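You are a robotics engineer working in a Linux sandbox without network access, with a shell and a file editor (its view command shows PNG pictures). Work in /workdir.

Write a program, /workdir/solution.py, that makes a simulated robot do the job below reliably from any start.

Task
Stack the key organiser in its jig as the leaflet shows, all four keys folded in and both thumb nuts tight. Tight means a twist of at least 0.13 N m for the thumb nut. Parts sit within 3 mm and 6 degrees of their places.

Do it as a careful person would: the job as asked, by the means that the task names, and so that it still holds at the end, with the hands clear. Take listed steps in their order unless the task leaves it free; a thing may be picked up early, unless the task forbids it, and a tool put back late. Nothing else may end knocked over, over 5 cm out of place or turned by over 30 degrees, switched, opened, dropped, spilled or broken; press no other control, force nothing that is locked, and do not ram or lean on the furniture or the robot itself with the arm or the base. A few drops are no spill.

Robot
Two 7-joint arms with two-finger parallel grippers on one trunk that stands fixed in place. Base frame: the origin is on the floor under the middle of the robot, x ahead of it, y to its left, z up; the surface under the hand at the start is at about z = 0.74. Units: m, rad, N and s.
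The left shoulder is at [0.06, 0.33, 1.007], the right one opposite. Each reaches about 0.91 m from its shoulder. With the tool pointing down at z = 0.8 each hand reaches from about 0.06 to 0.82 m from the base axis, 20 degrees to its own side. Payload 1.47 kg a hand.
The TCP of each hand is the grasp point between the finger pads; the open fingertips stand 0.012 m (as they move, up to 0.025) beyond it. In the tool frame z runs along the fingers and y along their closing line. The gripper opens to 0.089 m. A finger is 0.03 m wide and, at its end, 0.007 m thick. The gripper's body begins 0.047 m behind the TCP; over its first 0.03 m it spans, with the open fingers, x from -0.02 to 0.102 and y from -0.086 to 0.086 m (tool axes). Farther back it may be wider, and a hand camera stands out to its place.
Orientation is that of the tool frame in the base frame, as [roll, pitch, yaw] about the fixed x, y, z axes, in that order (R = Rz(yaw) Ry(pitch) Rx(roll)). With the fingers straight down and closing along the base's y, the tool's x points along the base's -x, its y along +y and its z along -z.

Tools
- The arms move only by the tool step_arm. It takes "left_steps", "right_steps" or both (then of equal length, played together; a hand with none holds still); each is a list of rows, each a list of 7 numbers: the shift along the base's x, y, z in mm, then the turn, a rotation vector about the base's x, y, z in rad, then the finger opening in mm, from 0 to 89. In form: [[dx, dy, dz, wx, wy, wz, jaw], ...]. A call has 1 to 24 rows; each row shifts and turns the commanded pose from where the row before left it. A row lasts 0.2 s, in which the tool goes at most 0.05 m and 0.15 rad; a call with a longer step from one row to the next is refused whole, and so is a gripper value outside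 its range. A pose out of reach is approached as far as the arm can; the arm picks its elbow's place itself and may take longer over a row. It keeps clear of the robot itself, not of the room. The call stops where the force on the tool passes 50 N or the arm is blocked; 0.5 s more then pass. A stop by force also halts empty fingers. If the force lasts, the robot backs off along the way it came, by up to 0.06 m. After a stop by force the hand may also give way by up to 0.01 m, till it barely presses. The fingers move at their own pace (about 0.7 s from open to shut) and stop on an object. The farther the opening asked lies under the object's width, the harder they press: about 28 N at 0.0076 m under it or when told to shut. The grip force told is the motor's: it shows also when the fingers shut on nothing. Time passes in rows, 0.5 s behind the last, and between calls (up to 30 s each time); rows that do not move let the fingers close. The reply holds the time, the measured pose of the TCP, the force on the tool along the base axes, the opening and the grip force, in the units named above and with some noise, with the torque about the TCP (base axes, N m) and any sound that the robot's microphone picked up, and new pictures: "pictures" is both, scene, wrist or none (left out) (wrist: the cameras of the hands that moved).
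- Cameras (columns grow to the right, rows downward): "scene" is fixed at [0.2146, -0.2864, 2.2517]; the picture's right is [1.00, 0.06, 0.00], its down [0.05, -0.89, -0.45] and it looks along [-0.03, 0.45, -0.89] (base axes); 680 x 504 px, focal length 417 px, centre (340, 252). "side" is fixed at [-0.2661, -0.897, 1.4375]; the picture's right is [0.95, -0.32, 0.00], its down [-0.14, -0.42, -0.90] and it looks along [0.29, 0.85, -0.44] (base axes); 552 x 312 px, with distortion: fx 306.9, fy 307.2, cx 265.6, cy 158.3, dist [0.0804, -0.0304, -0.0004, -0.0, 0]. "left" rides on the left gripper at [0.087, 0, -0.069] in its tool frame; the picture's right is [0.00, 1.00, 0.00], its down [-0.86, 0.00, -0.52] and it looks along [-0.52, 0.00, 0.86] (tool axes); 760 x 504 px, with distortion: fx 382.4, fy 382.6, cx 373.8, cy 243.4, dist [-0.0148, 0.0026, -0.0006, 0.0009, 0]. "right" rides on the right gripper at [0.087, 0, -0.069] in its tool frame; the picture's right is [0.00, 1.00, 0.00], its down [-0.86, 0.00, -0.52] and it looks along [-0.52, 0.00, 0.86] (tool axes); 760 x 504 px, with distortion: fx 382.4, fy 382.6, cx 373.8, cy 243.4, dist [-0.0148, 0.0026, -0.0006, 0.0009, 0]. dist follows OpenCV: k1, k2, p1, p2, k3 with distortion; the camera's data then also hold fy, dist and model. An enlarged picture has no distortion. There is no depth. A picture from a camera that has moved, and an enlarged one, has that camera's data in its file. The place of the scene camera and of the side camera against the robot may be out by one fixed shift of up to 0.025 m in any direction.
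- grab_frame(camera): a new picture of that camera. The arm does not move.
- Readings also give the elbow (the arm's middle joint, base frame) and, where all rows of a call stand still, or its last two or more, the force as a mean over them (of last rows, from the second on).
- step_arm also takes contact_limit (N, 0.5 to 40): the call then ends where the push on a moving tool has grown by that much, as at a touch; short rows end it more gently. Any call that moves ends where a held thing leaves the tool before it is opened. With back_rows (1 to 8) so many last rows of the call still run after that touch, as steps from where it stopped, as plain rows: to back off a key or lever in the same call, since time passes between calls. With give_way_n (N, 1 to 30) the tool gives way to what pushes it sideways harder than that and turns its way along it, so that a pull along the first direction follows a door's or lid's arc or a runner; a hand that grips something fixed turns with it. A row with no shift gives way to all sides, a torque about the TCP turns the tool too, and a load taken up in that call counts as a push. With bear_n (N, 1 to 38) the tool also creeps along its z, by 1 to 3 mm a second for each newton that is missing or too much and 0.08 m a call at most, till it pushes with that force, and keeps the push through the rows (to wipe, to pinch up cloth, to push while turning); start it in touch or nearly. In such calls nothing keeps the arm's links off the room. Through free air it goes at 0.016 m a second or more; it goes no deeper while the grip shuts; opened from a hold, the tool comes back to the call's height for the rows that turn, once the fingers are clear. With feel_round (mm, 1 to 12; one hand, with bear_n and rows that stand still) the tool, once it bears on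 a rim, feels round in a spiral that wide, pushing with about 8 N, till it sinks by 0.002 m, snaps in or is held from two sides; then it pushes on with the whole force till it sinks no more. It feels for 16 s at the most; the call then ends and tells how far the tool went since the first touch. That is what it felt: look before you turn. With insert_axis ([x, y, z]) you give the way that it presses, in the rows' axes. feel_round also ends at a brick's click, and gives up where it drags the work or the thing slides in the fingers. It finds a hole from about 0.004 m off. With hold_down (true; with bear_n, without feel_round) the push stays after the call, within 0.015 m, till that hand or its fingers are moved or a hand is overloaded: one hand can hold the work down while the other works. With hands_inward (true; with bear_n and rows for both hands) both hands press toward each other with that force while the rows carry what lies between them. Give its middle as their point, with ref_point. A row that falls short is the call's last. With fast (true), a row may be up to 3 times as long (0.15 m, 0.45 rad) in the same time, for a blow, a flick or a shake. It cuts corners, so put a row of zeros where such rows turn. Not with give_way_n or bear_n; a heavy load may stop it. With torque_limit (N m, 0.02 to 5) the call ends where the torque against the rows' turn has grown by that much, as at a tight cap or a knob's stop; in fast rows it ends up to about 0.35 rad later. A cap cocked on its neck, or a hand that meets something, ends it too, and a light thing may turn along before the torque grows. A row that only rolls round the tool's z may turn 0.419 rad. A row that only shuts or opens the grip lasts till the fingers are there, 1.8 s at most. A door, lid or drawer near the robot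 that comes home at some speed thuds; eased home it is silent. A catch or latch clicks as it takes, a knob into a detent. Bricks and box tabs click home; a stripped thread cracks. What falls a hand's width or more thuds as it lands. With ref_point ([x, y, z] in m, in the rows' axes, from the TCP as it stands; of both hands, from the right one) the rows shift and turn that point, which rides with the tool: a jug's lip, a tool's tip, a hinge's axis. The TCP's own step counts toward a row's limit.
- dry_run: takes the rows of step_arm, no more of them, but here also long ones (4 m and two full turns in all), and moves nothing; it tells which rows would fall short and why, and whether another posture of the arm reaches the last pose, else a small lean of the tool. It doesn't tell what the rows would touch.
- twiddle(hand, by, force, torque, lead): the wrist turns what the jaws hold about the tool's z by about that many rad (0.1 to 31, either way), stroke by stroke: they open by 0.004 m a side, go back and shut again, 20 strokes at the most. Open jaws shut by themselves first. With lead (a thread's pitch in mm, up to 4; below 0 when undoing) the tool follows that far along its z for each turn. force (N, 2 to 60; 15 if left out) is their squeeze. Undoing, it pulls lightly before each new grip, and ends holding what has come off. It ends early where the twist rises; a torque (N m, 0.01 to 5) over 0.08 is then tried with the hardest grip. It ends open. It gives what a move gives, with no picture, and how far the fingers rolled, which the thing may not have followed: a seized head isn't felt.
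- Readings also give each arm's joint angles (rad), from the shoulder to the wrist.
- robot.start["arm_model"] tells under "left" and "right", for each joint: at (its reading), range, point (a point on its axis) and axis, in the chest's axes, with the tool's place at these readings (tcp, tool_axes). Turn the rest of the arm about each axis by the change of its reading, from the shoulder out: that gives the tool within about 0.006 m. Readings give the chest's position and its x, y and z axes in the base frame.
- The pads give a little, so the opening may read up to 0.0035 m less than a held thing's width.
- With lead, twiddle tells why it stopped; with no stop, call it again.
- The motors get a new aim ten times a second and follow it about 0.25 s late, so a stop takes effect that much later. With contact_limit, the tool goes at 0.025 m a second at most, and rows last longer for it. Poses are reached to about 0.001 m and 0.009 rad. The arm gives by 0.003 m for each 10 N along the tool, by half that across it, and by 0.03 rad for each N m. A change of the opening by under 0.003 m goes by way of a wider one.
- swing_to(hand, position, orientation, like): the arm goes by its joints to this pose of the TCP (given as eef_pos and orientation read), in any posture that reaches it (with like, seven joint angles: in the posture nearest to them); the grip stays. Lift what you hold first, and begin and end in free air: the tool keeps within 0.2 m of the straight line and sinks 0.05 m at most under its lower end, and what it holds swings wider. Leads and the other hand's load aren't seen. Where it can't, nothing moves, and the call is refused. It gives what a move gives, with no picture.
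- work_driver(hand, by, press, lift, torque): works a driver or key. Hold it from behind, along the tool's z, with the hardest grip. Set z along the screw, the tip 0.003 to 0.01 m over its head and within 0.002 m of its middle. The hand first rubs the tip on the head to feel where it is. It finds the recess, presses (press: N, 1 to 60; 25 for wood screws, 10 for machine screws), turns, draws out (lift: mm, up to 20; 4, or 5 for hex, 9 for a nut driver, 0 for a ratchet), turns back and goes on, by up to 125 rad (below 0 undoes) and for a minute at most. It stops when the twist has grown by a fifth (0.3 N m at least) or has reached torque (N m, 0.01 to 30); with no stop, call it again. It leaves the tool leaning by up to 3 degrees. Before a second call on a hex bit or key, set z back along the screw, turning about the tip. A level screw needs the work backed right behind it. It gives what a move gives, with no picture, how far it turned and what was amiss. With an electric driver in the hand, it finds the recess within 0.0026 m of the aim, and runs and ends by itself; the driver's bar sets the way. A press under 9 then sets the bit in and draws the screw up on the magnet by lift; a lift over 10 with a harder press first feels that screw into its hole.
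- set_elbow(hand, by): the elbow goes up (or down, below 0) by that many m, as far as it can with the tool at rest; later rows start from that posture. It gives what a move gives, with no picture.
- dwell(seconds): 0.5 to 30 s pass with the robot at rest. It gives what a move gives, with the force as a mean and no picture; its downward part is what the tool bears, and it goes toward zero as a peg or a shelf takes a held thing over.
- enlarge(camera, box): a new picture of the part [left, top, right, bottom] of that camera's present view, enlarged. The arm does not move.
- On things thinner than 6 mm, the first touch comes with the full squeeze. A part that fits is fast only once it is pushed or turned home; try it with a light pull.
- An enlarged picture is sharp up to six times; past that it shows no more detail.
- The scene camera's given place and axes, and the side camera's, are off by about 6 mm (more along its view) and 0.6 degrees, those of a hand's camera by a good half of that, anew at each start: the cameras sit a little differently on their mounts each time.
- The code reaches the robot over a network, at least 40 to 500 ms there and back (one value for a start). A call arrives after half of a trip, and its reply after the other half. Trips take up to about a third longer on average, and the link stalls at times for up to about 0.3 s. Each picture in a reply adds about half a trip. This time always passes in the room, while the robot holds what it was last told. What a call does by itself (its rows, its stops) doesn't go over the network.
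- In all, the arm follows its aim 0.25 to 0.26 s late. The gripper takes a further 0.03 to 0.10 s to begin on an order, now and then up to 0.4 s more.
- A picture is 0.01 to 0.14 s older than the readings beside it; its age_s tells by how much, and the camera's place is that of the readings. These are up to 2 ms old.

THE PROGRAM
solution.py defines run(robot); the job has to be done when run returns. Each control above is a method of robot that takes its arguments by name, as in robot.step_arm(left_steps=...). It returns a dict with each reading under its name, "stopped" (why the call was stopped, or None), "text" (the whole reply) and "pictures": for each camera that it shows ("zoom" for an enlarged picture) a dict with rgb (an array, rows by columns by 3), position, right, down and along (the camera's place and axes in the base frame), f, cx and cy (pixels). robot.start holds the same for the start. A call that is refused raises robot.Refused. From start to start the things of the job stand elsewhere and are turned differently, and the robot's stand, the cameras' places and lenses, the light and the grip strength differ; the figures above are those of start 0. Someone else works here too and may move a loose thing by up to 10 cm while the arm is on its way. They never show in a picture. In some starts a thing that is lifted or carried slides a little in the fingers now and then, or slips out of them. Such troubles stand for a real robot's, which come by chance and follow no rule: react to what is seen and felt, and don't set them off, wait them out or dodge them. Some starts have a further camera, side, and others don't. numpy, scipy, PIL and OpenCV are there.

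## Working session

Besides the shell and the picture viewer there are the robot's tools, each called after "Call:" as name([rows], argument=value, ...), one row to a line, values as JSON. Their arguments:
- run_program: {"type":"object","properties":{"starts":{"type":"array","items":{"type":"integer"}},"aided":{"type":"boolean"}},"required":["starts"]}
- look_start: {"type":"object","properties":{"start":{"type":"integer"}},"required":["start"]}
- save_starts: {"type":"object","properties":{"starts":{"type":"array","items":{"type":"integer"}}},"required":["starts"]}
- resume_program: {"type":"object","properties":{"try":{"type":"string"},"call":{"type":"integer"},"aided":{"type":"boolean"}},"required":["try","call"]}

Start 0 reads:
clock: 0.0
left_eef_pos: [0.4119, 0.2111, 1.0948]
left_orientation: [-3.141, 0.0, -3.141]
left_wrist_force: [-0.9, -0.4, 0.7]
left_wrist_torque: [0.0, 0.0, 0.0]
left_finger_gap: 0.089
left_gripper_force: 0.0
left_joint angles: [0.648, -0.372, -0.257, 2.032, -0.093, 1.471, -2.724]
left_elbow: [0.0205, 0.372, 1.2979]
right_eef_pos: [0.4792, -0.1328, 0.9985]
right_orientation: [-3.141, 0.002, -3.142]
right_wrist_force: [-0.3, 0.1, -0.3]
right_wrist_torque: [0.0, -0.04, 0.01]
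right_finger_gap: 0.0889
right_gripper_force: 0.0
right_joint angles: [0.347, -0.042, 0.091, 1.997, 0.003, 1.185, -2.705]
right_elbow: [0.0952, -0.3133, 1.3012]
chest position: [-0.0002, 0.0, 1.0069]
chest axes: [[1.0, 0.0, 0.0], [0.0, 1.0, 0.0], [0.0, 0.0, 1.0]]
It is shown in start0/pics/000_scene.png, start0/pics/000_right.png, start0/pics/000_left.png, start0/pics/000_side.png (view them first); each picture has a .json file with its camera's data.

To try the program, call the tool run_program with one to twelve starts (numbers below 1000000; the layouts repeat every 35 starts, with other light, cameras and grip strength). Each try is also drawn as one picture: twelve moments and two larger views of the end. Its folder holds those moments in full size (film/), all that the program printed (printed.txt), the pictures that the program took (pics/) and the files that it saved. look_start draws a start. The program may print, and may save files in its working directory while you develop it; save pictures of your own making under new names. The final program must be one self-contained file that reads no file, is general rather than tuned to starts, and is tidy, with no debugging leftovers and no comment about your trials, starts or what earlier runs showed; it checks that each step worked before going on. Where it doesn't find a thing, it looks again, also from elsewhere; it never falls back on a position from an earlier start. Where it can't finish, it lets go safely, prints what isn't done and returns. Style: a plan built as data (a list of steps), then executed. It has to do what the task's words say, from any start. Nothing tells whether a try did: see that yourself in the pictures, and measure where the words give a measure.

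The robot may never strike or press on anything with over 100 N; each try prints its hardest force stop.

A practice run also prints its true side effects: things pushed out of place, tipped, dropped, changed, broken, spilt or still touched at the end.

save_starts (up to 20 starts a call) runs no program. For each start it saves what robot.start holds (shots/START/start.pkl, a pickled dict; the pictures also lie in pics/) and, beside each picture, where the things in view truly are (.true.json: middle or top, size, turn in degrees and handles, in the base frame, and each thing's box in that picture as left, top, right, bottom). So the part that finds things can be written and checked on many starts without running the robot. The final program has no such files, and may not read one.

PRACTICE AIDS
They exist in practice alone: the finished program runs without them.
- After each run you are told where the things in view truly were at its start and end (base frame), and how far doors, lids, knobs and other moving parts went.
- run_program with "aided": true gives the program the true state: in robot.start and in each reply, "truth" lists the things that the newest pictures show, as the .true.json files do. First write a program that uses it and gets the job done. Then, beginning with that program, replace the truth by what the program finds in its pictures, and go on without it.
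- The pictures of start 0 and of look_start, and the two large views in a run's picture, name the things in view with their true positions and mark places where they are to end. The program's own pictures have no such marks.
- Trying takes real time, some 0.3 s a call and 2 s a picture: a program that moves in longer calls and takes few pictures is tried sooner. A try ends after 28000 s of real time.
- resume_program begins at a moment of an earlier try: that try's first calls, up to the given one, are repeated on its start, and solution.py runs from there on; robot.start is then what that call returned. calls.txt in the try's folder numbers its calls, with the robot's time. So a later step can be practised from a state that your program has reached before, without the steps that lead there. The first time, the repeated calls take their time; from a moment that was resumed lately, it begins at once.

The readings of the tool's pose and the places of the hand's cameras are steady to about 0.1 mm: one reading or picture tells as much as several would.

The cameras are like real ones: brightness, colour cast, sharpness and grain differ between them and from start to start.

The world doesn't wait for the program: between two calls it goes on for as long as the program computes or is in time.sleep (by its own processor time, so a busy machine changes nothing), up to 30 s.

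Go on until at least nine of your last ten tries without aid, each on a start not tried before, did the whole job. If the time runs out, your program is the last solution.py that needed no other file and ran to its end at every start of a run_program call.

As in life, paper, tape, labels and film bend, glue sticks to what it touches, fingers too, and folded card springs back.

```bash
cd /workdir && ls -laR . | head -60 && nproc && free -g && python3 -V
```

```text
.:
total 16
drwxr-xr-x  4 agent agent 4096 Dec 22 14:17 .
drwxr-xr-x 22 root  root  4096 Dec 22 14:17 ..
drwxr-xr-x  2 agent agent 4096 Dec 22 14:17 pics
drwxr-xr-x  3 agent agent 4096 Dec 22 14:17 start0

./pics:
total 8
drwxr-xr-x 2 agent agent 4096 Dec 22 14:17 .
drwxr-xr-x 4 agent agent 4096 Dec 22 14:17 ..

./start0:
total 12
drwxr-xr-x 3 agent agent 4096 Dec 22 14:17 .
drwxr-xr-x 4 agent agent 4096 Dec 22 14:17 ..
drwxr-xr-x 2 agent agent 4096 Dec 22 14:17 pics

./start0/pics:
total 1648
drwxr-xr-x 2 agent agent   4096 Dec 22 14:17 .
drwxr-xr-x 3 agent agent   4096 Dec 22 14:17 ..
-rw-r--r-- 1 agent agent    275 Jan  1  1970 000_left.json
-rw-r--r-- 1 agent agent 464766 Jan  1  1970 000_left.png
-rw-r--r-- 1 agent agent    275 Jan  1  1970 000_right.json
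-rw-r--r-- 1 agent agent 465892 Jan  1  1970 000_right.png
-rw-r--r-- 1 agent agent    197 Jan  1  1970 000_scene.json
-rw-r--r-- 1 agent agent 494448 Jan  1  1970 000_scene.png
-rw-r--r-- 1 agent agent    274 Jan  1  1970 000_side.json
-rw-r--r-- 1 agent agent 231351 Jan  1  1970 000_side.png
2
               total        used        free      shared  buff/cache   available
Mem:               3           0           3           0           0           3
Swap:              0           0           0
Python 3.13.15
```

View /workdir/start0/pics/000_scene.png

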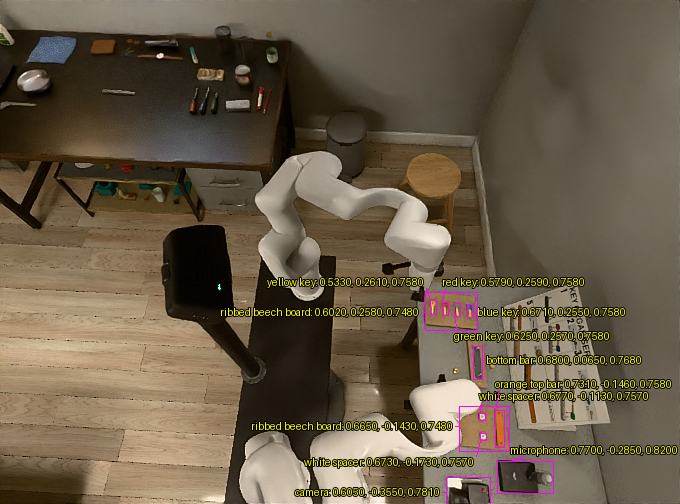

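View /workdir/start0/pics/000_right.png

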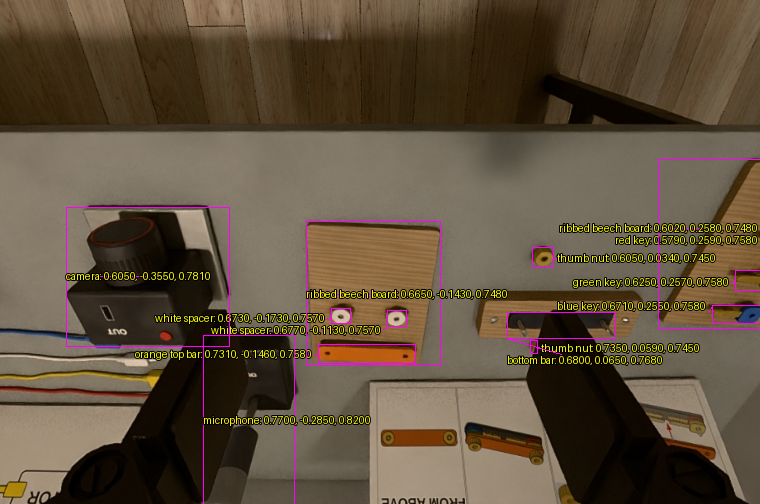

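View /workdir/start0/pics/000_left.png

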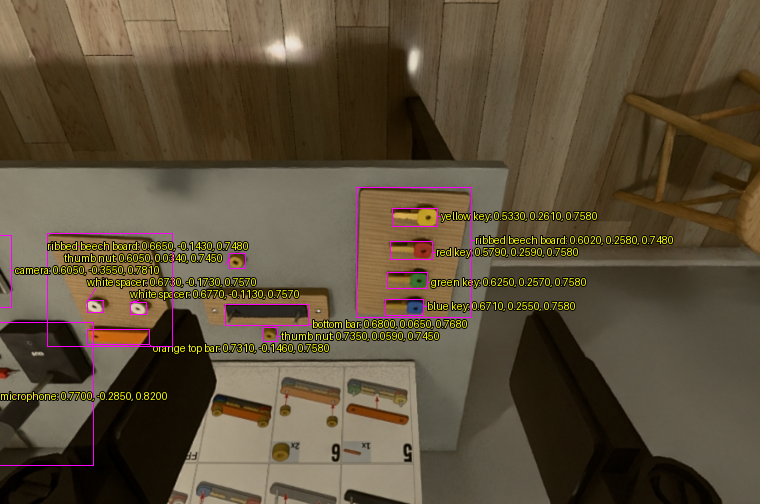

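View /workdir/start0/pics/000_side.png

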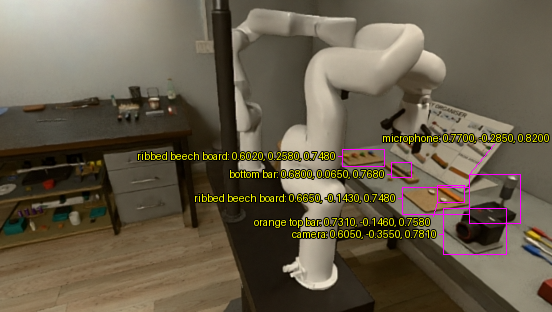

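Call:
save_starts(starts=[0,1,2,3,4,5,6,7,8,9,10,11,12,13,14,15,16,17,18,19])

```text
shots/0: start.pkl, pics/000_scene.true.json, pics/000_right.true.json, pics/000_left.true.json, pics/000_side.true.json
shots/1: start.pkl, pics/000_scene.true.json, pics/000_right.true.json, pics/000_left.true.json, pics/000_side.true.json
shots/2: start.pkl, pics/000_scene.true.json, pics/000_right.true.json, pics/000_left.true.json, pics/000_side.true.json
shots/3: start.pkl, pics/000_scene.true.json, pics/000_right.true.json, pics/000_left.true.json, pics/000_side.true.json
shots/4: start.pkl, pics/000_scene.true.json, pics/000_right.true.json, pics/000_left.true.json, pics/000_side.true.json
shots/5: start.pkl, pics/000_scene.true.json, pics/000_right.true.json, pics/000_left.true.json, pics/000_side.true.json
shots/6: start.pkl, pics/000_scene.true.json, pics/000_right.true.json, pics/000_left.true.json, pics/000_side.true.json
shots/7: start.pkl, pics/000_scene.true.json, pics/000_right.true.json, pics/000_left.true.json, pics/000_side.true.json
shots/8: start.pkl, pics/000_scene.true.json, pics/000_right.true.json, pics/000_left.true.json, pics/000_side.true.json
shots/9: start.pkl, pics/000_scene.true.json, pics/000_right.true.json, pics/000_left.true.json, pics/000_side.true.json
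shots/10: start.pkl, pics/000_scene.true.json, pics/000_right.true.json, pics/000_left.true.json, pics/000_side.true.json
shots/11: start.pkl, pics/000_scene.true.json, pics/000_right.true.json, pics/000_left.true.json, pics/000_side.true.json
shots/12: start.pkl, pics/000_scene.true.json, pics/000_right.true.json, pics/000_left.true.json, pics/000_side.true.json
shots/13: start.pkl, pics/000_scene.true.json, pics/000_right.true.json, pics/000_left.true.json, pics/000_side.true.json
shots/14: start.pkl, pics/000_scene.true.json, pics/000_right.true.json, pics/000_left.true.json, pics/000_side.true.json
shots/15: start.pkl, pics/000_scene.true.json, pics/000_right.true.json, pics/000_left.true.json, pics/000_side.true.json
shots/16: start.pkl, pics/000_scene.true.json, pics/000_right.true.json, pics/000_left.true.json, pics/000_side.true.json
shots/17: start.pkl, pics/000_scene.true.json, pics/000_right.true.json, pics/000_left.true.json, pics/000_side.true.json
shots/18: start.pkl, pics/000_scene.true.json, pics/000_right.true.json, pics/000_left.true.json, pics/000_side.true.json
shots/19: start.pkl, pics/000_scene.true.json, pics/000_right.true.json, pics/000_left.true.json, pics/000_side.true.json
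```

```bash
cd /workdir && cat start0/pics/*.json; ls -R shots | head -40
```

```text
{"position": [0.3245, 0.2127, 1.1635], "right": [-0.0016, 1.0, -0.0002], "down": [0.8562, 0.0016, 0.5167], "along": [0.5167, 0.0007, -0.8562], "f": 382.4, "cx": 373.8, "cy": 243.4, "fy": 382.6, "dist": [-0.0148, 0.0026, -0.0006, 0.0009, 0], "model": "radial", "age_s": 0.031}{"position": [0.3927, -0.1321, 1.0679], "right": [-0.0013, 1.0, 0.0002], "down": [0.8556, 0.0009, 0.5177], "along": [0.5177, 0.0008, -0.8556], "f": 382.4, "cx": 373.8, "cy": 243.4, "fy": 382.6, "dist": [-0.0148, 0.0026, -0.0006, 0.0009, 0], "model": "radial", "age_s": 0.022}{"position": [0.2146, -0.2864, 2.2517], "right": [0.9983, 0.0585, 0.0], "down": [0.0521, -0.8896, -0.4538], "along": [-0.0265, 0.453, -0.8911], "f": 417.4, "cx": 340.0, "cy": 252.0, "age_s": 0.115}{"position": [-0.2661, -0.897, 1.4375], "right": [0.9477, -0.3192, 0.0], "down": [-0.1417, -0.4208, -0.896], "along": [0.286, 0.8491, -0.4441], "f": 306.9, "cx": 265.6, "cy": 158.3, "fy": 307.2, "dist": [0.0804, -0.0304, -0.0004, -0.0, 0], "model": "radial", "age_s": 0.065}shots:
0
1
10
11
12
13
14
15
16
17
18
19
2
3
4
5
6
7
8
9

shots/0:
pics
start.pkl

shots/0/pics:
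000_left.json
000_left.png
000_left.true.json
000_right.json
000_right.png
000_right.true.json
000_scene.json
000_scene.png
000_scene.true.json
000_side.json
000_side.png
000_side.true.json
```

Call:
save_starts(starts=[20,21,22,23,24,25,26,27,28,29,30,31,32,33,34])

```text
shots/20: start.pkl, pics/000_scene.true.json, pics/000_right.true.json, pics/000_left.true.json, pics/000_side.true.json
shots/21: start.pkl, pics/000_scene.true.json, pics/000_right.true.json, pics/000_left.true.json, pics/000_side.true.json
shots/22: start.pkl, pics/000_scene.true.json, pics/000_right.true.json, pics/000_left.true.json, pics/000_side.true.json
shots/23: start.pkl, pics/000_scene.true.json, pics/000_right.true.json, pics/000_left.true.json, pics/000_side.true.json
shots/24: start.pkl, pics/000_scene.true.json, pics/000_right.true.json, pics/000_left.true.json, pics/000_side.true.json
shots/25: start.pkl, pics/000_scene.true.json, pics/000_right.true.json, pics/000_left.true.json, pics/000_side.true.json
shots/26: start.pkl, pics/000_scene.true.json, pics/000_right.true.json, pics/000_left.true.json, pics/000_side.true.json
shots/27: start.pkl, pics/000_scene.true.json, pics/000_right.true.json, pics/000_left.true.json, pics/000_side.true.json
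shots/28: start.pkl, pics/000_scene.true.json, pics/000_right.true.json, pics/000_left.true.json, pics/000_side.true.json
shots/29: start.pkl, pics/000_scene.true.json, pics/000_right.true.json, pics/000_left.true.json, pics/000_side.true.json
shots/30: start.pkl, pics/000_scene.true.json, pics/000_right.true.json, pics/000_left.true.json, pics/000_side.true.json
shots/31: start.pkl, pics/000_scene.true.json, pics/000_right.true.json, pics/000_left.true.json, pics/000_side.true.json
shots/32: start.pkl, pics/000_scene.true.json, pics/000_right.true.json, pics/000_left.true.json, pics/000_side.true.json
shots/33: start.pkl, pics/000_scene.true.json, pics/000_right.true.json, pics/000_left.true.json, pics/000_side.true.json
shots/34: start.pkl, pics/000_scene.true.json, pics/000_right.true.json, pics/000_left.true.json, pics/000_side.true.json
```

```bash
cd /workdir && cat shots/0/pics/000_left.true.json; echo; python3 -c "
import pickle
s=pickle.load(open('shots/0/start.pkl','rb'))
for k,v in s.items():
    if k=='pictures':
        for c,p in v.items(): print(c,{a:(b.shape if hasattr(b,'shape') and b.size>10 else b) for a,b in p.items()})
    else: print(k,repr(v))
"; pip list 2>/dev/null
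```

```text
{"time_s": 0.0, "things": [{"name": "red key", "centre": [0.579, 0.259, 0.758], "size": [0.052, 0.022, 0.005], "yaw": -93.0, "tilt": 0, "foot_top_z": [0.756, 0.761], "box": [390, 241, 432, 259]}, {"name": "blue key", "centre": [0.671, 0.255, 0.758], "size": [0.052, 0.022, 0.005], "yaw": -93.0, "tilt": 0, "foot_top_z": [0.756, 0.761], "box": [385, 299, 423, 315]}, {"name": "yellow key", "centre": [0.533, 0.261, 0.758], "size": [0.052, 0.022, 0.005], "yaw": -93.0, "tilt": 0, "foot_top_z": [0.756, 0.761], "box": [392, 208, 437, 226]}, {"name": "green key", "centre": [0.625, 0.257, 0.758], "size": [0.052, 0.022, 0.005], "yaw": -93.0, "tilt": 0, "foot_top_z": [0.756, 0.761], "box": [387, 272, 427, 288]}, {"name": "white spacer", "centre": [0.677, -0.113, 0.757], "size": [0.02, 0.02, 0.003], "yaw": -93.0, "tilt": 0, "foot_top_z": [0.756, 0.759], "box": [130, 302, 146, 314]}, {"name": "white spacer", "centre": [0.673, -0.173, 0.757], "size": [0.02, 0.02, 0.003], "yaw": -93.0, "tilt": 0, "foot_top_z": [0.756, 0.759], "box": [87, 300, 103, 312]}, {"name": "orange top bar", "centre": [0.731, -0.146, 0.758], "size": [0.112, 0.022, 0.004], "yaw": -93.0, "tilt": 0, "foot_top_z": [0.756, 0.76], "box": [87, 329, 149, 344]}, {"name": "thumb nut", "centre": [0.735, 0.059, 0.745], "size": [0.018, 0.018, 0.01], "yaw": -5.0, "tilt": 0, "foot_top_z": [0.74, 0.75], "box": [263, 327, 277, 341]}, {"name": "thumb nut", "centre": [0.605, 0.034, 0.745], "size": [0.018, 0.018, 0.01], "yaw": -11.0, "tilt": 0, "foot_top_z": [0.74, 0.75], "box": [229, 253, 245, 268]}, {"name": "ribbed beech board", "centre": [0.665, -0.143, 0.748], "size": [0.13, 0.19, 0.016], "yaw": -93.0, "tilt": 0, "foot_top_z": [0.74, 0.756], "box": [47, 233, 172, 346]}, {"name": "camera", "centre": [0.605, -0.355, 0.781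], "size": [0.116, 0.11, 0.082], "yaw": -90.0, "tilt": 0, "foot_top_z": [0.74, 0.822], "box": [-24, 235, 11, 307]}, {"name": "bottom bar", "centre": [0.68, 0.065, 0.768], "size": [0.112, 0.022, 0.029], "yaw": -90.0, "tilt": 0, "foot_top_z": [0.754, 0.783], "box": [225, 304, 308, 325]}, {"name": "ribbed beech board", "centre": [0.602, 0.258, 0.748], "size": [0.13, 0.19, 0.016], "yaw": -93.0, "tilt": 0, "foot_top_z": [0.74, 0.756], "box": [356, 187, 471, 317]}, {"name": "microphone", "centre": [0.77, -0.285, 0.82], "size": [0.084, 0.11, 0.16], "yaw": -90.0, "tilt": 0, "foot_top_z": [0.74, 0.9], "box": [-23, 322, 93, 465]}]}
stopped None
text 'clock: 0.0\nleft_eef_pos: [0.4119, 0.2111, 1.0948]\nleft_orientation: [-3.141, 0.0, -3.141]\nleft_wrist_force: [-0.9, -0.4, 0.7]\nleft_wrist_torque: [0.0, 0.0, 0.0]\nleft_finger_gap: 0.089\nleft_gripper_force: 0.0\nleft_joint angles: [0.648, -0.372, -0.257, 2.032, -0.093, 1.471, -2.724]\nleft_elbow: [0.0205, 0.372, 1.2979]\nright_eef_pos: [0.4792, -0.1328, 0.9985]\nright_orientation: [-3.141, 0.002, -3.142]\nright_wrist_force: [-0.3, 0.1, -0.3]\nright_wrist_torque: [0.0, -0.04, 0.01]\nright_finger_gap: 0.0889\nright_gripper_force: 0.0\nright_joint angles: [0.347, -0.042, 0.091, 1.997, 0.003, 1.185, -2.705]\nright_elbow: [0.0952, -0.3133, 1.3012]\nchest position: [-0.0002, 0.0, 1.0069]\nchest axes: [[1.0, 0.0, 0.0], [0.0, 1.0, 0.0], [0.0, 0.0, 1.0]]'
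clock 0.0
left_eef_pos [0.4119, 0.2111, 1.0948]
left_orientation [-3.141, 0.0, -3.141]
left_wrist_force [-0.9, -0.4, 0.7]
left_wrist_torque [0.0, 0.0, 0.0]
left_finger_gap 0.089
left_gripper_force 0.0
left_joint angles [0.648, -0.372, -0.257, 2.032, -0.093, 1.471, -2.724]
left_elbow [0.0205, 0.372, 1.2979]
right_eef_pos [0.4792, -0.1328, 0.9985]
right_orientation [-3.141, 0.002, -3.142]
right_wrist_force [-0.3, 0.1, -0.3]
right_wrist_torque [0.0, -0.04, 0.01]
right_finger_gap 0.0889
right_gripper_force 0.0
right_joint angles [0.347, -0.042, 0.091, 1.997, 0.003, 1.185, -2.705]
right_elbow [0.0952, -0.3133, 1.3012]
chest position [-0.0002, 0.0, 1.0069]
chest axes [[1.0, 0.0, 0.0], [0.0, 1.0, 0.0], [0.0, 0.0, 1.0]]
scene {'position': array([ 0.2146, -0.2864,  2.2517]), 'right': array([0.9983, 0.0585, 0.    ]), 'down': array([ 0.0521, -0.8896, -0.4538]), 'along': array([-0.0265,  0.453 , -0.8911]), 'f': 417.4, 'cx': 340.0, 'cy': 252.0, 'age_s': 0.115, 'rgb': (504, 680, 3)}
right {'position': array([ 0.3927, -0.1321,  1.0679]), 'right': array([-1.3e-03,  1.0e+00,  2.0e-04]), 'down': array([0.8556, 0.0009, 0.5177]), 'along': array([ 5.177e-01,  8.000e-04, -8.556e-01]), 'f': 382.4, 'cx': 373.8, 'cy': 243.4, 'fy': 382.6, 'dist': array([-0.0148,  0.0026, -0.0006,  0.0009,  0.    ]), 'model': 'radial', 'age_s': 0.022, 'rgb': (504, 760, 3)}
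left {'position': array([0.3245, 0.2127, 1.1635]), 'right': array([-1.6e-03,  1.0e+00, -2.0e-04]), 'down': array([0.8562, 0.0016, 0.5167]), 'along': array([ 5.167e-01,  7.000e-04, -8.562e-01]), 'f': 382.4, 'cx': 373.8, 'cy': 243.4, 'fy': 382.6, 'dist': array([-0.0148,  0.0026, -0.0006,  0.0009,  0.    ]), 'model': 'radial', 'age_s': 0.031, 'rgb': (504, 760, 3)}
side {'position': array([-0.2661, -0.897 ,  1.4375]), 'right': array([ 0.9477, -0.3192,  0.    ]), 'down': array([-0.1417, -0.4208, -0.896 ]), 'along': array([ 0.286 ,  0.8491, -0.4441]), 'f': 306.9, 'cx': 265.6, 'cy': 158.3, 'fy': 307.2, 'dist': array([ 0.0804, -0.0304, -0.0004, -0.    ,  0.    ]), 'model': 'radial', 'age_s': 0.065, 'rgb': (312, 552, 3)}
arm_model {'left': {'at': [0.64682, -0.37176, -0.25621, 2.03087, -0.09268, 1.47184, -2.72498], 'range': [[-3.05433, 3.05433], [-2.02458, 2.05949], [-3.05433, 3.05433], [-0.05236, 3.15905], [-3.05433, 3.05433], [-1.65806, 3.10669], [-3.05433, 3.05433]], 'point': [[0.06, 0.33, 0.0], [0.06, 0.33, 0.0], [-0.0249, 0.3942, 0.273], [0.0208, 0.3763, 0.2914], [0.3424, 0.2418, 0.3344], [0.3424, 0.2418, 0.3344], [0.4119, 0.2111, 0.2374]], 'axis': [[0.0, 0.0, -1.0], [0.6027, 0.798, 0.0], [0.2899, -0.219, -0.9317], [0.3946, 0.9142, -0.0921], [-0.91, 0.4027, 0.0988], [0.4047, 0.9145, 0.0001], [0.0, -0.0001, 1.0]], 'slides': [False, False, False, False, False, False, False], 'tcp': [0.4119, 0.2111, 0.0876], 'tool_axes': [[-1.0, 0.0, 0.0], [0.0, 1.0, 0.0001], [0.0, 0.0001, -1.0]]}, 'right': {'at': [0.34767, -0.04171, 0.09058, 1.99701, 0.00384, 1.18473, -2.70456], 'range': [[-3.05433, 3.05433], [-2.02458, 2.05949], [-3.05433, 3.05433], [-0.05236, 3.15905], [-3.05433, 3.05433], [-1.65806, 3.10669], [-3.05433, 3.05433]], 'point': [[0.06, -0.33, 0.0], [0.06, -0.33, 0.0], [0.0485, -0.3342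, 0.2927], [0.096, -0.3119, 0.2949], [0.4099, -0.1651, 0.2382], [0.4099, -0.1651, 0.2382], [0.4789, -0.1329, 0.1413]], 'axis': [[0.0, 0.0, 1.0], [-0.3406, 0.9402, 0.0], [-0.0392, -0.0142, 0.9991], [-0.4243, 0.9055, -0.0038], [0.8399, 0.392, -0.3753], [-0.423, 0.9062, -0.0002], [0.0012, 0.0003, -1.0]], 'slides': [False, False, False, False, False, False, False], 'tcp': [0.4791, -0.1328, -0.0085], 'tool_axes': [[-1.0, 0.0003, -0.0012], [0.0003, 1.0, 0.0003], [0.0012, 0.0003, -1.0]]}}
```

```bash
cd /workdir && mkdir -p dev && cat > dev/truth.py <<'EOF'
import json,glob,pickle
def things(n):
    out={}
    for f in glob.glob(f'/workdir/shots/{n}/pics/*.true.json'):
        for t in json.load(open(f))['things']:
            out[(t['name'],tuple(t['centre']))]=t
    return list(out.values())
if __name__=='__main__':
  for n in range(35):
    s=pickle.load(open(f'/workdir/shots/{n}/start.pkl','rb'))
    print('==',n,'L',s['left_eef_pos'],'R',s['right_eef_pos'],list(s['pictures']), 'f',s['pictures']['left']['f'], s['chest position'])
    for t in sorted(things(n),key=lambda t:t['name']):
        print('   ',t['name'],t['centre'],t['size'],t['yaw'],t['foot_top_z'])
EOF
python3 dev/truth.py | head -150; python3 -c "
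import cv2,scipy,numpy,PIL;print(cv2.__version__,scipy.__version__,numpy.__version__,PIL.__version__)"; python3 -c "import matplotlib"; python3 -c "import torch"; which gcc g++
```

```text
== 0 L [0.4119, 0.2111, 1.0948] R [0.4792, -0.1328, 0.9985] ['scene', 'right', 'left', 'side'] f 382.4 [-0.0002, 0.0, 1.0069]
    blue key [0.671, 0.255, 0.758] [0.052, 0.022, 0.005] -93.0 [0.756, 0.761]
    bottom bar [0.68, 0.065, 0.768] [0.112, 0.022, 0.029] -90.0 [0.754, 0.783]
    camera [0.605, -0.355, 0.781] [0.116, 0.11, 0.082] -90.0 [0.74, 0.822]
    green key [0.625, 0.257, 0.758] [0.052, 0.022, 0.005] -93.0 [0.756, 0.761]
    microphone [0.77, -0.285, 0.82] [0.084, 0.11, 0.16] -90.0 [0.74, 0.9]
    orange top bar [0.731, -0.146, 0.758] [0.112, 0.022, 0.004] -93.0 [0.756, 0.76]
    red key [0.579, 0.259, 0.758] [0.052, 0.022, 0.005] -93.0 [0.756, 0.761]
    ribbed beech board [0.665, -0.143, 0.748] [0.13, 0.19, 0.016] -93.0 [0.74, 0.756]
    ribbed beech board [0.602, 0.258, 0.748] [0.13, 0.19, 0.016] -93.0 [0.74, 0.756]
    thumb nut [0.735, 0.059, 0.745] [0.018, 0.018, 0.01] -5.0 [0.74, 0.75]
    thumb nut [0.605, 0.034, 0.745] [0.018, 0.018, 0.01] -11.0 [0.74, 0.75]
    white spacer [0.677, -0.113, 0.757] [0.02, 0.02, 0.003] -93.0 [0.756, 0.759]
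    white spacer [0.673, -0.173, 0.757] [0.02, 0.02, 0.003] -93.0 [0.756, 0.759]
    yellow key [0.533, 0.261, 0.758] [0.052, 0.022, 0.005] -93.0 [0.756, 0.761]
== 1 L [0.4307, 0.1693, 1.0097] R [0.426, -0.1811, 1.0689] ['scene', 'right', 'left', 'side'] f 382.4 [0.0001, 0.0, 1.0071]
    blue key [0.734, 0.188, 0.758] [0.052, 0.022, 0.005] -89.0 [0.756, 0.761]
    bottom bar [0.68, -0.035, 0.768] [0.112, 0.022, 0.029] -90.0 [0.754, 0.783]
    camera [0.605, -0.455, 0.781] [0.116, 0.11, 0.082] -90.0 [0.74, 0.822]
    green key [0.688, 0.187, 0.758] [0.052, 0.022, 0.005] -89.0 [0.756, 0.761]
    orange top bar [0.709, -0.22, 0.758] [0.112, 0.022, 0.004] -108.0 [0.756, 0.76]
    red key [0.642, 0.186, 0.758] [0.052, 0.022, 0.005] -89.0 [0.756, 0.761]
    ribbed beech board [0.665, 0.186, 0.748] [0.13, 0.19, 0.016] -89.0 [0.74, 0.756]
    ribbed beech board [0.646, -0.2, 0.748] [0.13, 0.19, 0.016] -108.0 [0.74, 0.756]
    thumb nut [0.726, 0.073, 0.745] [0.018, 0.018, 0.01] 161.0 [0.74, 0.75]
    thumb nut [0.629, -0.047, 0.745] [0.018, 0.018, 0.01] -124.0 [0.74, 0.75]
    white spacer [0.665, -0.175, 0.757] [0.02, 0.02, 0.003] -108.0 [0.756, 0.759]
    white spacer [0.647, -0.232, 0.757] [0.02, 0.02, 0.003] -108.0 [0.756, 0.759]
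    yellow key [0.596, 0.185, 0.758] [0.052, 0.022, 0.005] -89.0 [0.756, 0.761]
== 2 L [0.397, 0.2379, 1.0973] R [0.4502, -0.1073, 1.0179] ['scene', 'right', 'left', 'side'] f 382.4 [0.0001, -0.0002, 1.0071]
    blue key [0.746, 0.305, 0.758] [0.052, 0.022, 0.005] -97.0 [0.756, 0.761]
    bottom bar [0.68, 0.115, 0.768] [0.112, 0.022, 0.029] -90.0 [0.754, 0.783]
    camera [0.605, -0.305, 0.781] [0.116, 0.11, 0.082] -90.0 [0.74, 0.822]
    green key [0.701, 0.311, 0.758] [0.052, 0.022, 0.005] -97.0 [0.756, 0.761]
    microphone [0.77, -0.235, 0.82] [0.084, 0.11, 0.16] -90.0 [0.74, 0.9]
    orange top bar [0.663, -0.074, 0.758] [0.112, 0.022, 0.004] -94.0 [0.756, 0.76]
    red key [0.655, 0.317, 0.758] [0.052, 0.022, 0.005] -97.0 [0.756, 0.761]
    ribbed beech board [0.597, -0.069, 0.748] [0.13, 0.19, 0.016] -94.0 [0.74, 0.756]
    thumb nut [0.61, -0.213, 0.745] [0.018, 0.018, 0.01] 43.0 [0.74, 0.75]
    thumb nut [0.557, 0.195, 0.745] [0.018, 0.018, 0.01] 73.0 [0.74, 0.75]
    white spacer [0.609, -0.04, 0.757] [0.02, 0.02, 0.003] -94.0 [0.756, 0.759]
    white spacer [0.605, -0.1, 0.757] [0.02, 0.02, 0.003] -94.0 [0.756, 0.759]
    yellow key [0.609, 0.323, 0.758] [0.052, 0.022, 0.005] -97.0 [0.756, 0.761]
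== 3 L [0.4043, 0.2249, 1.0767] R [0.4407, -0.1414, 1.0471] ['scene', 'right', 'left', 'side'] f 382.4 [0.0002, -0.0001, 1.007]
    blue key [0.708, 0.279, 0.758] [0.052, 0.022, 0.005] -93.0 [0.756, 0.761]
    bottom bar [0.68, 0.115, 0.768] [0.112, 0.022, 0.029] -90.0 [0.754, 0.783]
    camera [0.605, -0.305, 0.781] [0.116, 0.11, 0.082] -90.0 [0.74, 0.822]
    green key [0.662, 0.282, 0.758] [0.052, 0.022, 0.005] -93.0 [0.756, 0.761]
    microphone [0.77, -0.235, 0.82] [0.084, 0.11, 0.16] -90.0 [0.74, 0.9]
    orange top bar [0.738, -0.099, 0.758] [0.112, 0.022, 0.004] -91.0 [0.756, 0.76]
    red key [0.616, 0.284, 0.758] [0.052, 0.022, 0.005] -93.0 [0.756, 0.761]
    ribbed beech board [0.672, -0.098, 0.748] [0.13, 0.19, 0.016] -91.0 [0.74, 0.756]
    ribbed beech board [0.639, 0.283, 0.748] [0.13, 0.19, 0.016] -93.0 [0.74, 0.756]
    thumb nut [0.527, -0.195, 0.745] [0.018, 0.018, 0.01] 18.0 [0.74, 0.75]
    thumb nut [0.62, 0.006, 0.745] [0.018, 0.018, 0.01] 99.0 [0.74, 0.75]
    white spacer [0.682, -0.069, 0.757] [0.02, 0.02, 0.003] -91.0 [0.756, 0.759]
    white spacer [0.681, -0.128, 0.757] [0.02, 0.02, 0.003] -91.0 [0.756, 0.759]
    yellow key [0.57, 0.286, 0.758] [0.052, 0.022, 0.005] -93.0 [0.756, 0.761]
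== 4 L [0.4549, 0.2859, 0.9945] R [0.364, -0.1444, 1.0931] ['scene', 'right', 'left', 'side'] f 382.4 [0.0001, 0.0001, 1.007]
    blue key [0.663, 0.248, 0.758] [0.052, 0.022, 0.005] -92.0 [0.756, 0.761]
    bottom bar [0.68, 0.065, 0.768] [0.112, 0.022, 0.029] -90.0 [0.754, 0.783]
    green key [0.617, 0.249, 0.758] [0.052, 0.022, 0.005] -92.0 [0.756, 0.761]
    orange top bar [0.667, -0.159, 0.758] [0.112, 0.022, 0.004] -98.0 [0.756, 0.76]
    red key [0.571, 0.251, 0.758] [0.052, 0.022, 0.005] -92.0 [0.756, 0.761]
    ribbed beech board [0.594, 0.25, 0.748] [0.13, 0.19, 0.016] -92.0 [0.74, 0.756]
    ribbed beech board [0.602, -0.15, 0.748] [0.13, 0.19, 0.016] -98.0 [0.74, 0.756]
    thumb nut [0.739, 0.046, 0.745] [0.018, 0.018, 0.01] 59.0 [0.74, 0.75]
    thumb nut [0.592, 0.111, 0.745] [0.018, 0.018, 0.01] -21.0 [0.74, 0.75]
    white spacer [0.616, -0.122, 0.757] [0.02, 0.02, 0.003] -98.0 [0.756, 0.759]
    white spacer [0.607, -0.181, 0.757] [0.02, 0.02, 0.003] -98.0 [0.756, 0.759]
    yellow key [0.526, 0.252, 0.758] [0.052, 0.022, 0.005] -92.0 [0.756, 0.761]
== 5 L [0.4169, 0.2009, 1.035] R [0.3412, -0.615, 1.0145] ['scene', 'right', 'left', 'side'] f 382.4 [0.0001, -0.0, 1.0068]
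    blue key [0.688, 0.183, 0.758] [0.052, 0.022, 0.005] -83.0 [0.756, 0.761]
    bottom bar [0.68, -0.035, 0.768] [0.112, 0.022, 0.029] -90.0 [0.754, 0.783]
    camera [0.605, -0.455, 0.781] [0.116, 0.11, 0.082] -90.0 [0.74, 0.822]
    green key [0.642, 0.178, 0.758] [0.052, 0.022, 0.005] -83.0 [0.756, 0.761]
    orange top bar [0.739, -0.234, 0.758] [0.112, 0.022, 0.004] -96.0 [0.756, 0.76]
    recorder [0.625, -0.765, 0.767] [0.2, 0.104, 0.054] -90.0 [0.74, 0.794]
    red key [0.597, 0.172, 0.758] [0.052, 0.022, 0.005] -83.0 [0.756, 0.761]
    ribbed beech board [0.619, 0.175, 0.748] [0.13, 0.19, 0.016] -83.0 [0.74, 0.756]
    thumb nut [0.718, 0.043, 0.745] [0.018, 0.018, 0.01] -180.0 [0.74, 0.75]
    thumb nut [0.614, -0.054, 0.745] [0.018, 0.018, 0.01] -91.0 [0.74, 0.75]
    white spacer [0.687, -0.199, 0.757] [0.02, 0.02, 0.003] -96.0 [0.756, 0.759]
    white spacer [0.681, -0.258, 0.757] [0.02, 0.02, 0.003] -96.0 [0.756, 0.759]
    yellow key [0.551, 0.167, 0.758] [0.052, 0.022, 0.005] -83.0 [0.756, 0.761]
== 6 L [0.4152, 0.2046, 1.0721] R [0.4389, -0.1471, 1.0159] ['scene', 'right', 'left', 'side'] f 382.4 [-0.0, -0.0001, 1.0069]
    blue key [0.737, 0.277, 0.758] [0.052, 0.022, 0.005] -112.0 [0.756, 0.761]
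    camera [0.655, -0.305, 0.781] [0.116, 0.11, 0.082] -90.0 [0.74, 0.822]
    green key [0.695, 0.294, 0.758] [0.052, 0.022, 0.005] -112.0 [0.756, 0.761]
    orange top bar [0.757, -0.077, 0.758] [0.112, 0.022, 0.004] -83.0 [0.756, 0.76]
    red key [0.652, 0.311, 0.758] [0.052, 0.022, 0.005] -112.0 [0.756, 0.761]
    ribbed beech board [0.691, -0.085, 0.748] [0.13, 0.19, 0.016] -83.0 [0.74, 0.756]
    ribbed beech board [0.673, 0.302, 0.748] [0.13, 0.19, 0.016] -112.0 [0.74, 0.756]
    thumb nut [0.614, 0.058, 0.745] [0.018, 0.018, 0.01] 1.0 [0.74, 0.75]
    thumb nut [0.6, -0.021, 0.748] [0.018, 0.018, 0.01] -177.0 [0.737, 0.76]
    white spacer [0.697, -0.054, 0.757] [0.02, 0.02, 0.003] -83.0 [0.756, 0.759]
    white spacer [0.705, -0.114, 0.757] [0.02, 0.02, 0.003] -83.0 [0.756, 0.759]
    yellow key [0.609, 0.328, 0.758] [0.052, 0.022, 0.005] -112.0 [0.756, 0.761]
== 7 L [0.3662, 0.1383, 1.0973] R [0.4785, -0.308, 1.0354] ['scene', 'right', 'left', 'side'] f 382.4 [-0.0001, -0.0001, 1.007]
    blue key [0.688, 0.167, 0.758] [0.052, 0.022, 0.005] -72.0 [0.756, 0.761]
    blue plug [0.72, -0.552, 0.746] [0.021, 0.013, 0.049] 0.0 [0.74, 0.753]
    bottom bar [0.68, -0.035, 0.768] [0.112, 0.022, 0.029] -90.0 [0.754, 0.783]
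    camera [0.605, -0.455, 0.781] [0.116, 0.11, 0.082] -90.0 [0.74, 0.822]
    green key [0.644, 0.153, 0.758] [0.052, 0.022, 0.005] -72.0 [0.756, 0.761]
    microphone [0.77, -0.385, 0.82] [0.084, 0.11, 0.16] -90.0 [0.74, 0.9]
    orange top bar [0.741, -0.229, 0.758] [0.112, 0.022, 0.004] -91.0 [0.756, 0.76]
    red key [0.601, 0.138, 0.758] [0.052, 0.022, 0.005] -72.0 [0.756, 0.761]
    ribbed beech board [0.675, -0.228, 0.748] [0.13, 0.19, 0.016] -91.0 [0.74, 0.756]
    ribbed beech board [0.622, 0.145, 0.748] [0.13, 0.19, 0.016] -72.0 [0.74, 0.756]
    thumb nut [0.537, -0.07, 0.745] [0.018, 0.018, 0.01] 31.0 [0.74, 0.75]
    thumb nut [0.706, -0.132, 0.745] [0.018, 0.018, 0.01] 49.0 [0.74, 0.75]
    white spacer [0.686, -0.198, 0.757] [0.02, 0.02, 0.003] -91.0 [0.756, 0.759]
    white spacer [0.685, -0.258, 0.757] [0.02, 0.02, 0.003] -91.0 [0.756, 0.759]
    yellow key [0.557, 0.124, 0.758] [0.052, 0.022, 0.005] -72.0 [0.756, 0.761]
== 8 L [0.445, 0.1273, 0.9892] R [0.4211, -0.1919, 1.0618] ['scene', 'right', 'left', 'side'] f 382.4 [0.0002, -0.0, 1.0069]
    blue key [0.729, 0.177, 0.758] [0.052, 0.022, 0.005] -82.0 [0.756, 0.761]
    bottom bar [0.73, 0.015, 0.768] [0.112, 0.022, 0.029] -90.0 [0.754, 0.783]
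    camera [0.655, -0.405, 0.781] [0.116, 0.11, 0.082] -90.0 [0.74, 0.822]
    green key [0.684, 0.171, 0.758] [0.052, 0.022, 0.005] -82.0 [0.756, 0.761]
    orange top bar [0.73, -0.183, 0.758] [0.112, 0.022, 0.004] -85.0 [0.756, 0.76]
    red key [0.638, 0.165, 0.758] [0.052, 0.022, 0.005] -82.0 [0.756, 0.761]
    ribbed beech board [0.661, 0.168, 0.748] [0.13, 0.19, 0.016] -82.0 [0.74, 0.756]
    ribbed beech board [0.665, -0.188, 0.748] [0.13, 0.19, 0.016] -85.0 [0.74, 0.756]
    thumb nut [0.797, -0.087, 0.745] [0.018, 0.018, 0.01] -87.0 [0.74, 0.75]
    thumb nut [0.575, -0.152, 0.753] [0.018, 0.018, 0.01] 1.0 [0.748, 0.758]
    white spacer [0.672, -0.158, 0.757] [0.02, 0.02, 0.003] -85.0 [0.756, 0.759]
    white spacer [0.677, -0.217, 0.757] [0.02, 0.02, 0.003] -85.0 [0.756, 0.759]
    yellow key [0.593, 0.159, 0.758] [0.052, 0.022, 0.005] -82.0 [0.756, 0.761]
== 9 L [0.4662, 0.2764, 1.0063] R [0.3822, -0.0844, 1.0952] ['scene', 'right', 'left', 'side'] f 382.4 [-0.0001, 0.0001, 1.007]
    blue key [0.701, 0.265, 0.758] [0.052, 0.022, 0.005] -90.0 [0.756, 0.761]
    bottom bar [0.68, 0.065, 0.768] [0.112, 0.022, 0.029] -90.0 [0.754, 0.783]
    green key [0.655, 0.265, 0.758] [0.052, 0.022, 0.005] -90.0 [0.756, 0.761]
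    orange top bar [0.735, -0.114, 0.758] [0.112, 0.022, 0.004] -90.0 [0.756, 0.76]
    red key [0.609, 0.265, 0.758] [0.052, 0.022, 0.005] -90.0 [0.756, 0.761]
    ribbed beech board [0.632, 0.265, 0.748] [0.13, 0.19, 0.016] -90.0 [0.74, 0.756]
    thumb nut [0.562, 0.026, 0.745] [0.018, 0.018, 0.01] -162.0 [0.74, 0.75]
    thumb nut [0.726, 0.1, 0.745] [0.018, 0.018, 0.01] 75.0 [0.74, 0.75]
    white spacer [0.678, -0.085, 0.757] [0.02, 0.02, 0.003] -90.0 [0.756, 0.759]
    white spacer [0.679, -0.145, 0.757] [0.02, 0.02, 0.003] -90.0 [0.756, 0.759]
    yellow key [0.563, 0.265, 0.758] [0.052, 0.022, 0.005] -90.0 [0.756, 0.761]
== 10 L [0.4356, 0.156, 0.9909] R [0.4284, -0.1753, 1.0804] ['scene', 'right', 'left', 'side'] f 382.4 [0.0003, -0.0, 1.0069]
    blue key [0.72, 0.22, 0.758] [0.052, 0.022, 0.005] -68.0 [0.756, 0.761]
    bottom bar [0.68, 0.015, 0.768] [0.112, 0.022, 0.029] -90.0 [0.754, 0.783]
    camera [0.605, -0.405, 0.781] [0.116, 0.11, 0.082] -90.0 [0.74, 0.822]
    green key [0.678, 0.202, 0.758] [0.052, 0.022, 0.005] -68.0 [0.756, 0.761]
    orange top bar [0.751, -0.197, 0.758] [0.112, 0.022, 0.004] -86.0 [0.756, 0.76]
    red key [0.635, 0.185, 0.758] [0.052, 0.022, 0.005] -68.0 [0.756, 0.761]
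    ribbed beech board [0.657, 0.193, 0.748] [0.13, 0.19, 0.016] -68.0 [0.74, 0.756]
    ribbed beech board [0.685, -0.202, 0.748] [0.13, 0.19, 0.016] -86.0 [0.74, 0.756]
    thumb nut [0.739, -0.07, 0.745] [0.018, 0.018, 0.01] -79.0 [0.74, 0.75]
4.12.0 1.16.1 2.3.5 12.3.0Traceback (most recent call last):
  File "/workdir/dev/truth.py", line 13, in <module>
    print('   ',t['name'],t['centre'],t['size'],t['yaw'],t['foot_top_z'])
    ~~~~~^^^^^^^^^^^^^^^^^^^^^^^^^^^^^^^^^^^^^^^^^^^^^^^^^^^^^^^^^^^^^^^^
BrokenPipeError: [Errno 32] Broken pipe
Traceback (most recent call last):
  File "<string>", line 1, in <module>
    import matplotlib
ModuleNotFoundError: No module named 'matplotlib'
Traceback (most recent call last):
  File "<string>", line 1, in <module>
    import torch
ModuleNotFoundError: No module named 'torch'
which: no gcc in (/usr/local/sbin:/usr/local/bin:/usr/sbin:/usr/bin:/sbin:/bin)
which: no g++ in (/usr/local/sbin:/usr/local/bin:/usr/sbin:/usr/bin:/sbin:/bin)
```

```bash
cd /workdir && python3 -c "
import cv2,numpy as np
for cam in ['left','right','scene']:
  for k in range(3):
    ims=[]
    for n in range(k*12,k*12+12):
        im=cv2.imread(f'shots/{n%35}/pics/000_{cam}.png')
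        im=cv2.resize(im,(500,332),interpolation=cv2.INTER_AREA)
        cv2.putText(im,str(n),(5,25),0,0.8,(0,255,255),2)
        ims.append(im)
    cv2.imwrite(f'dev/sheet_{cam}{k}.png',np.vstack([np.hstack(ims[i*4:i*4+4]) for i in range(3)]))
"
```

```text
(no output)
```

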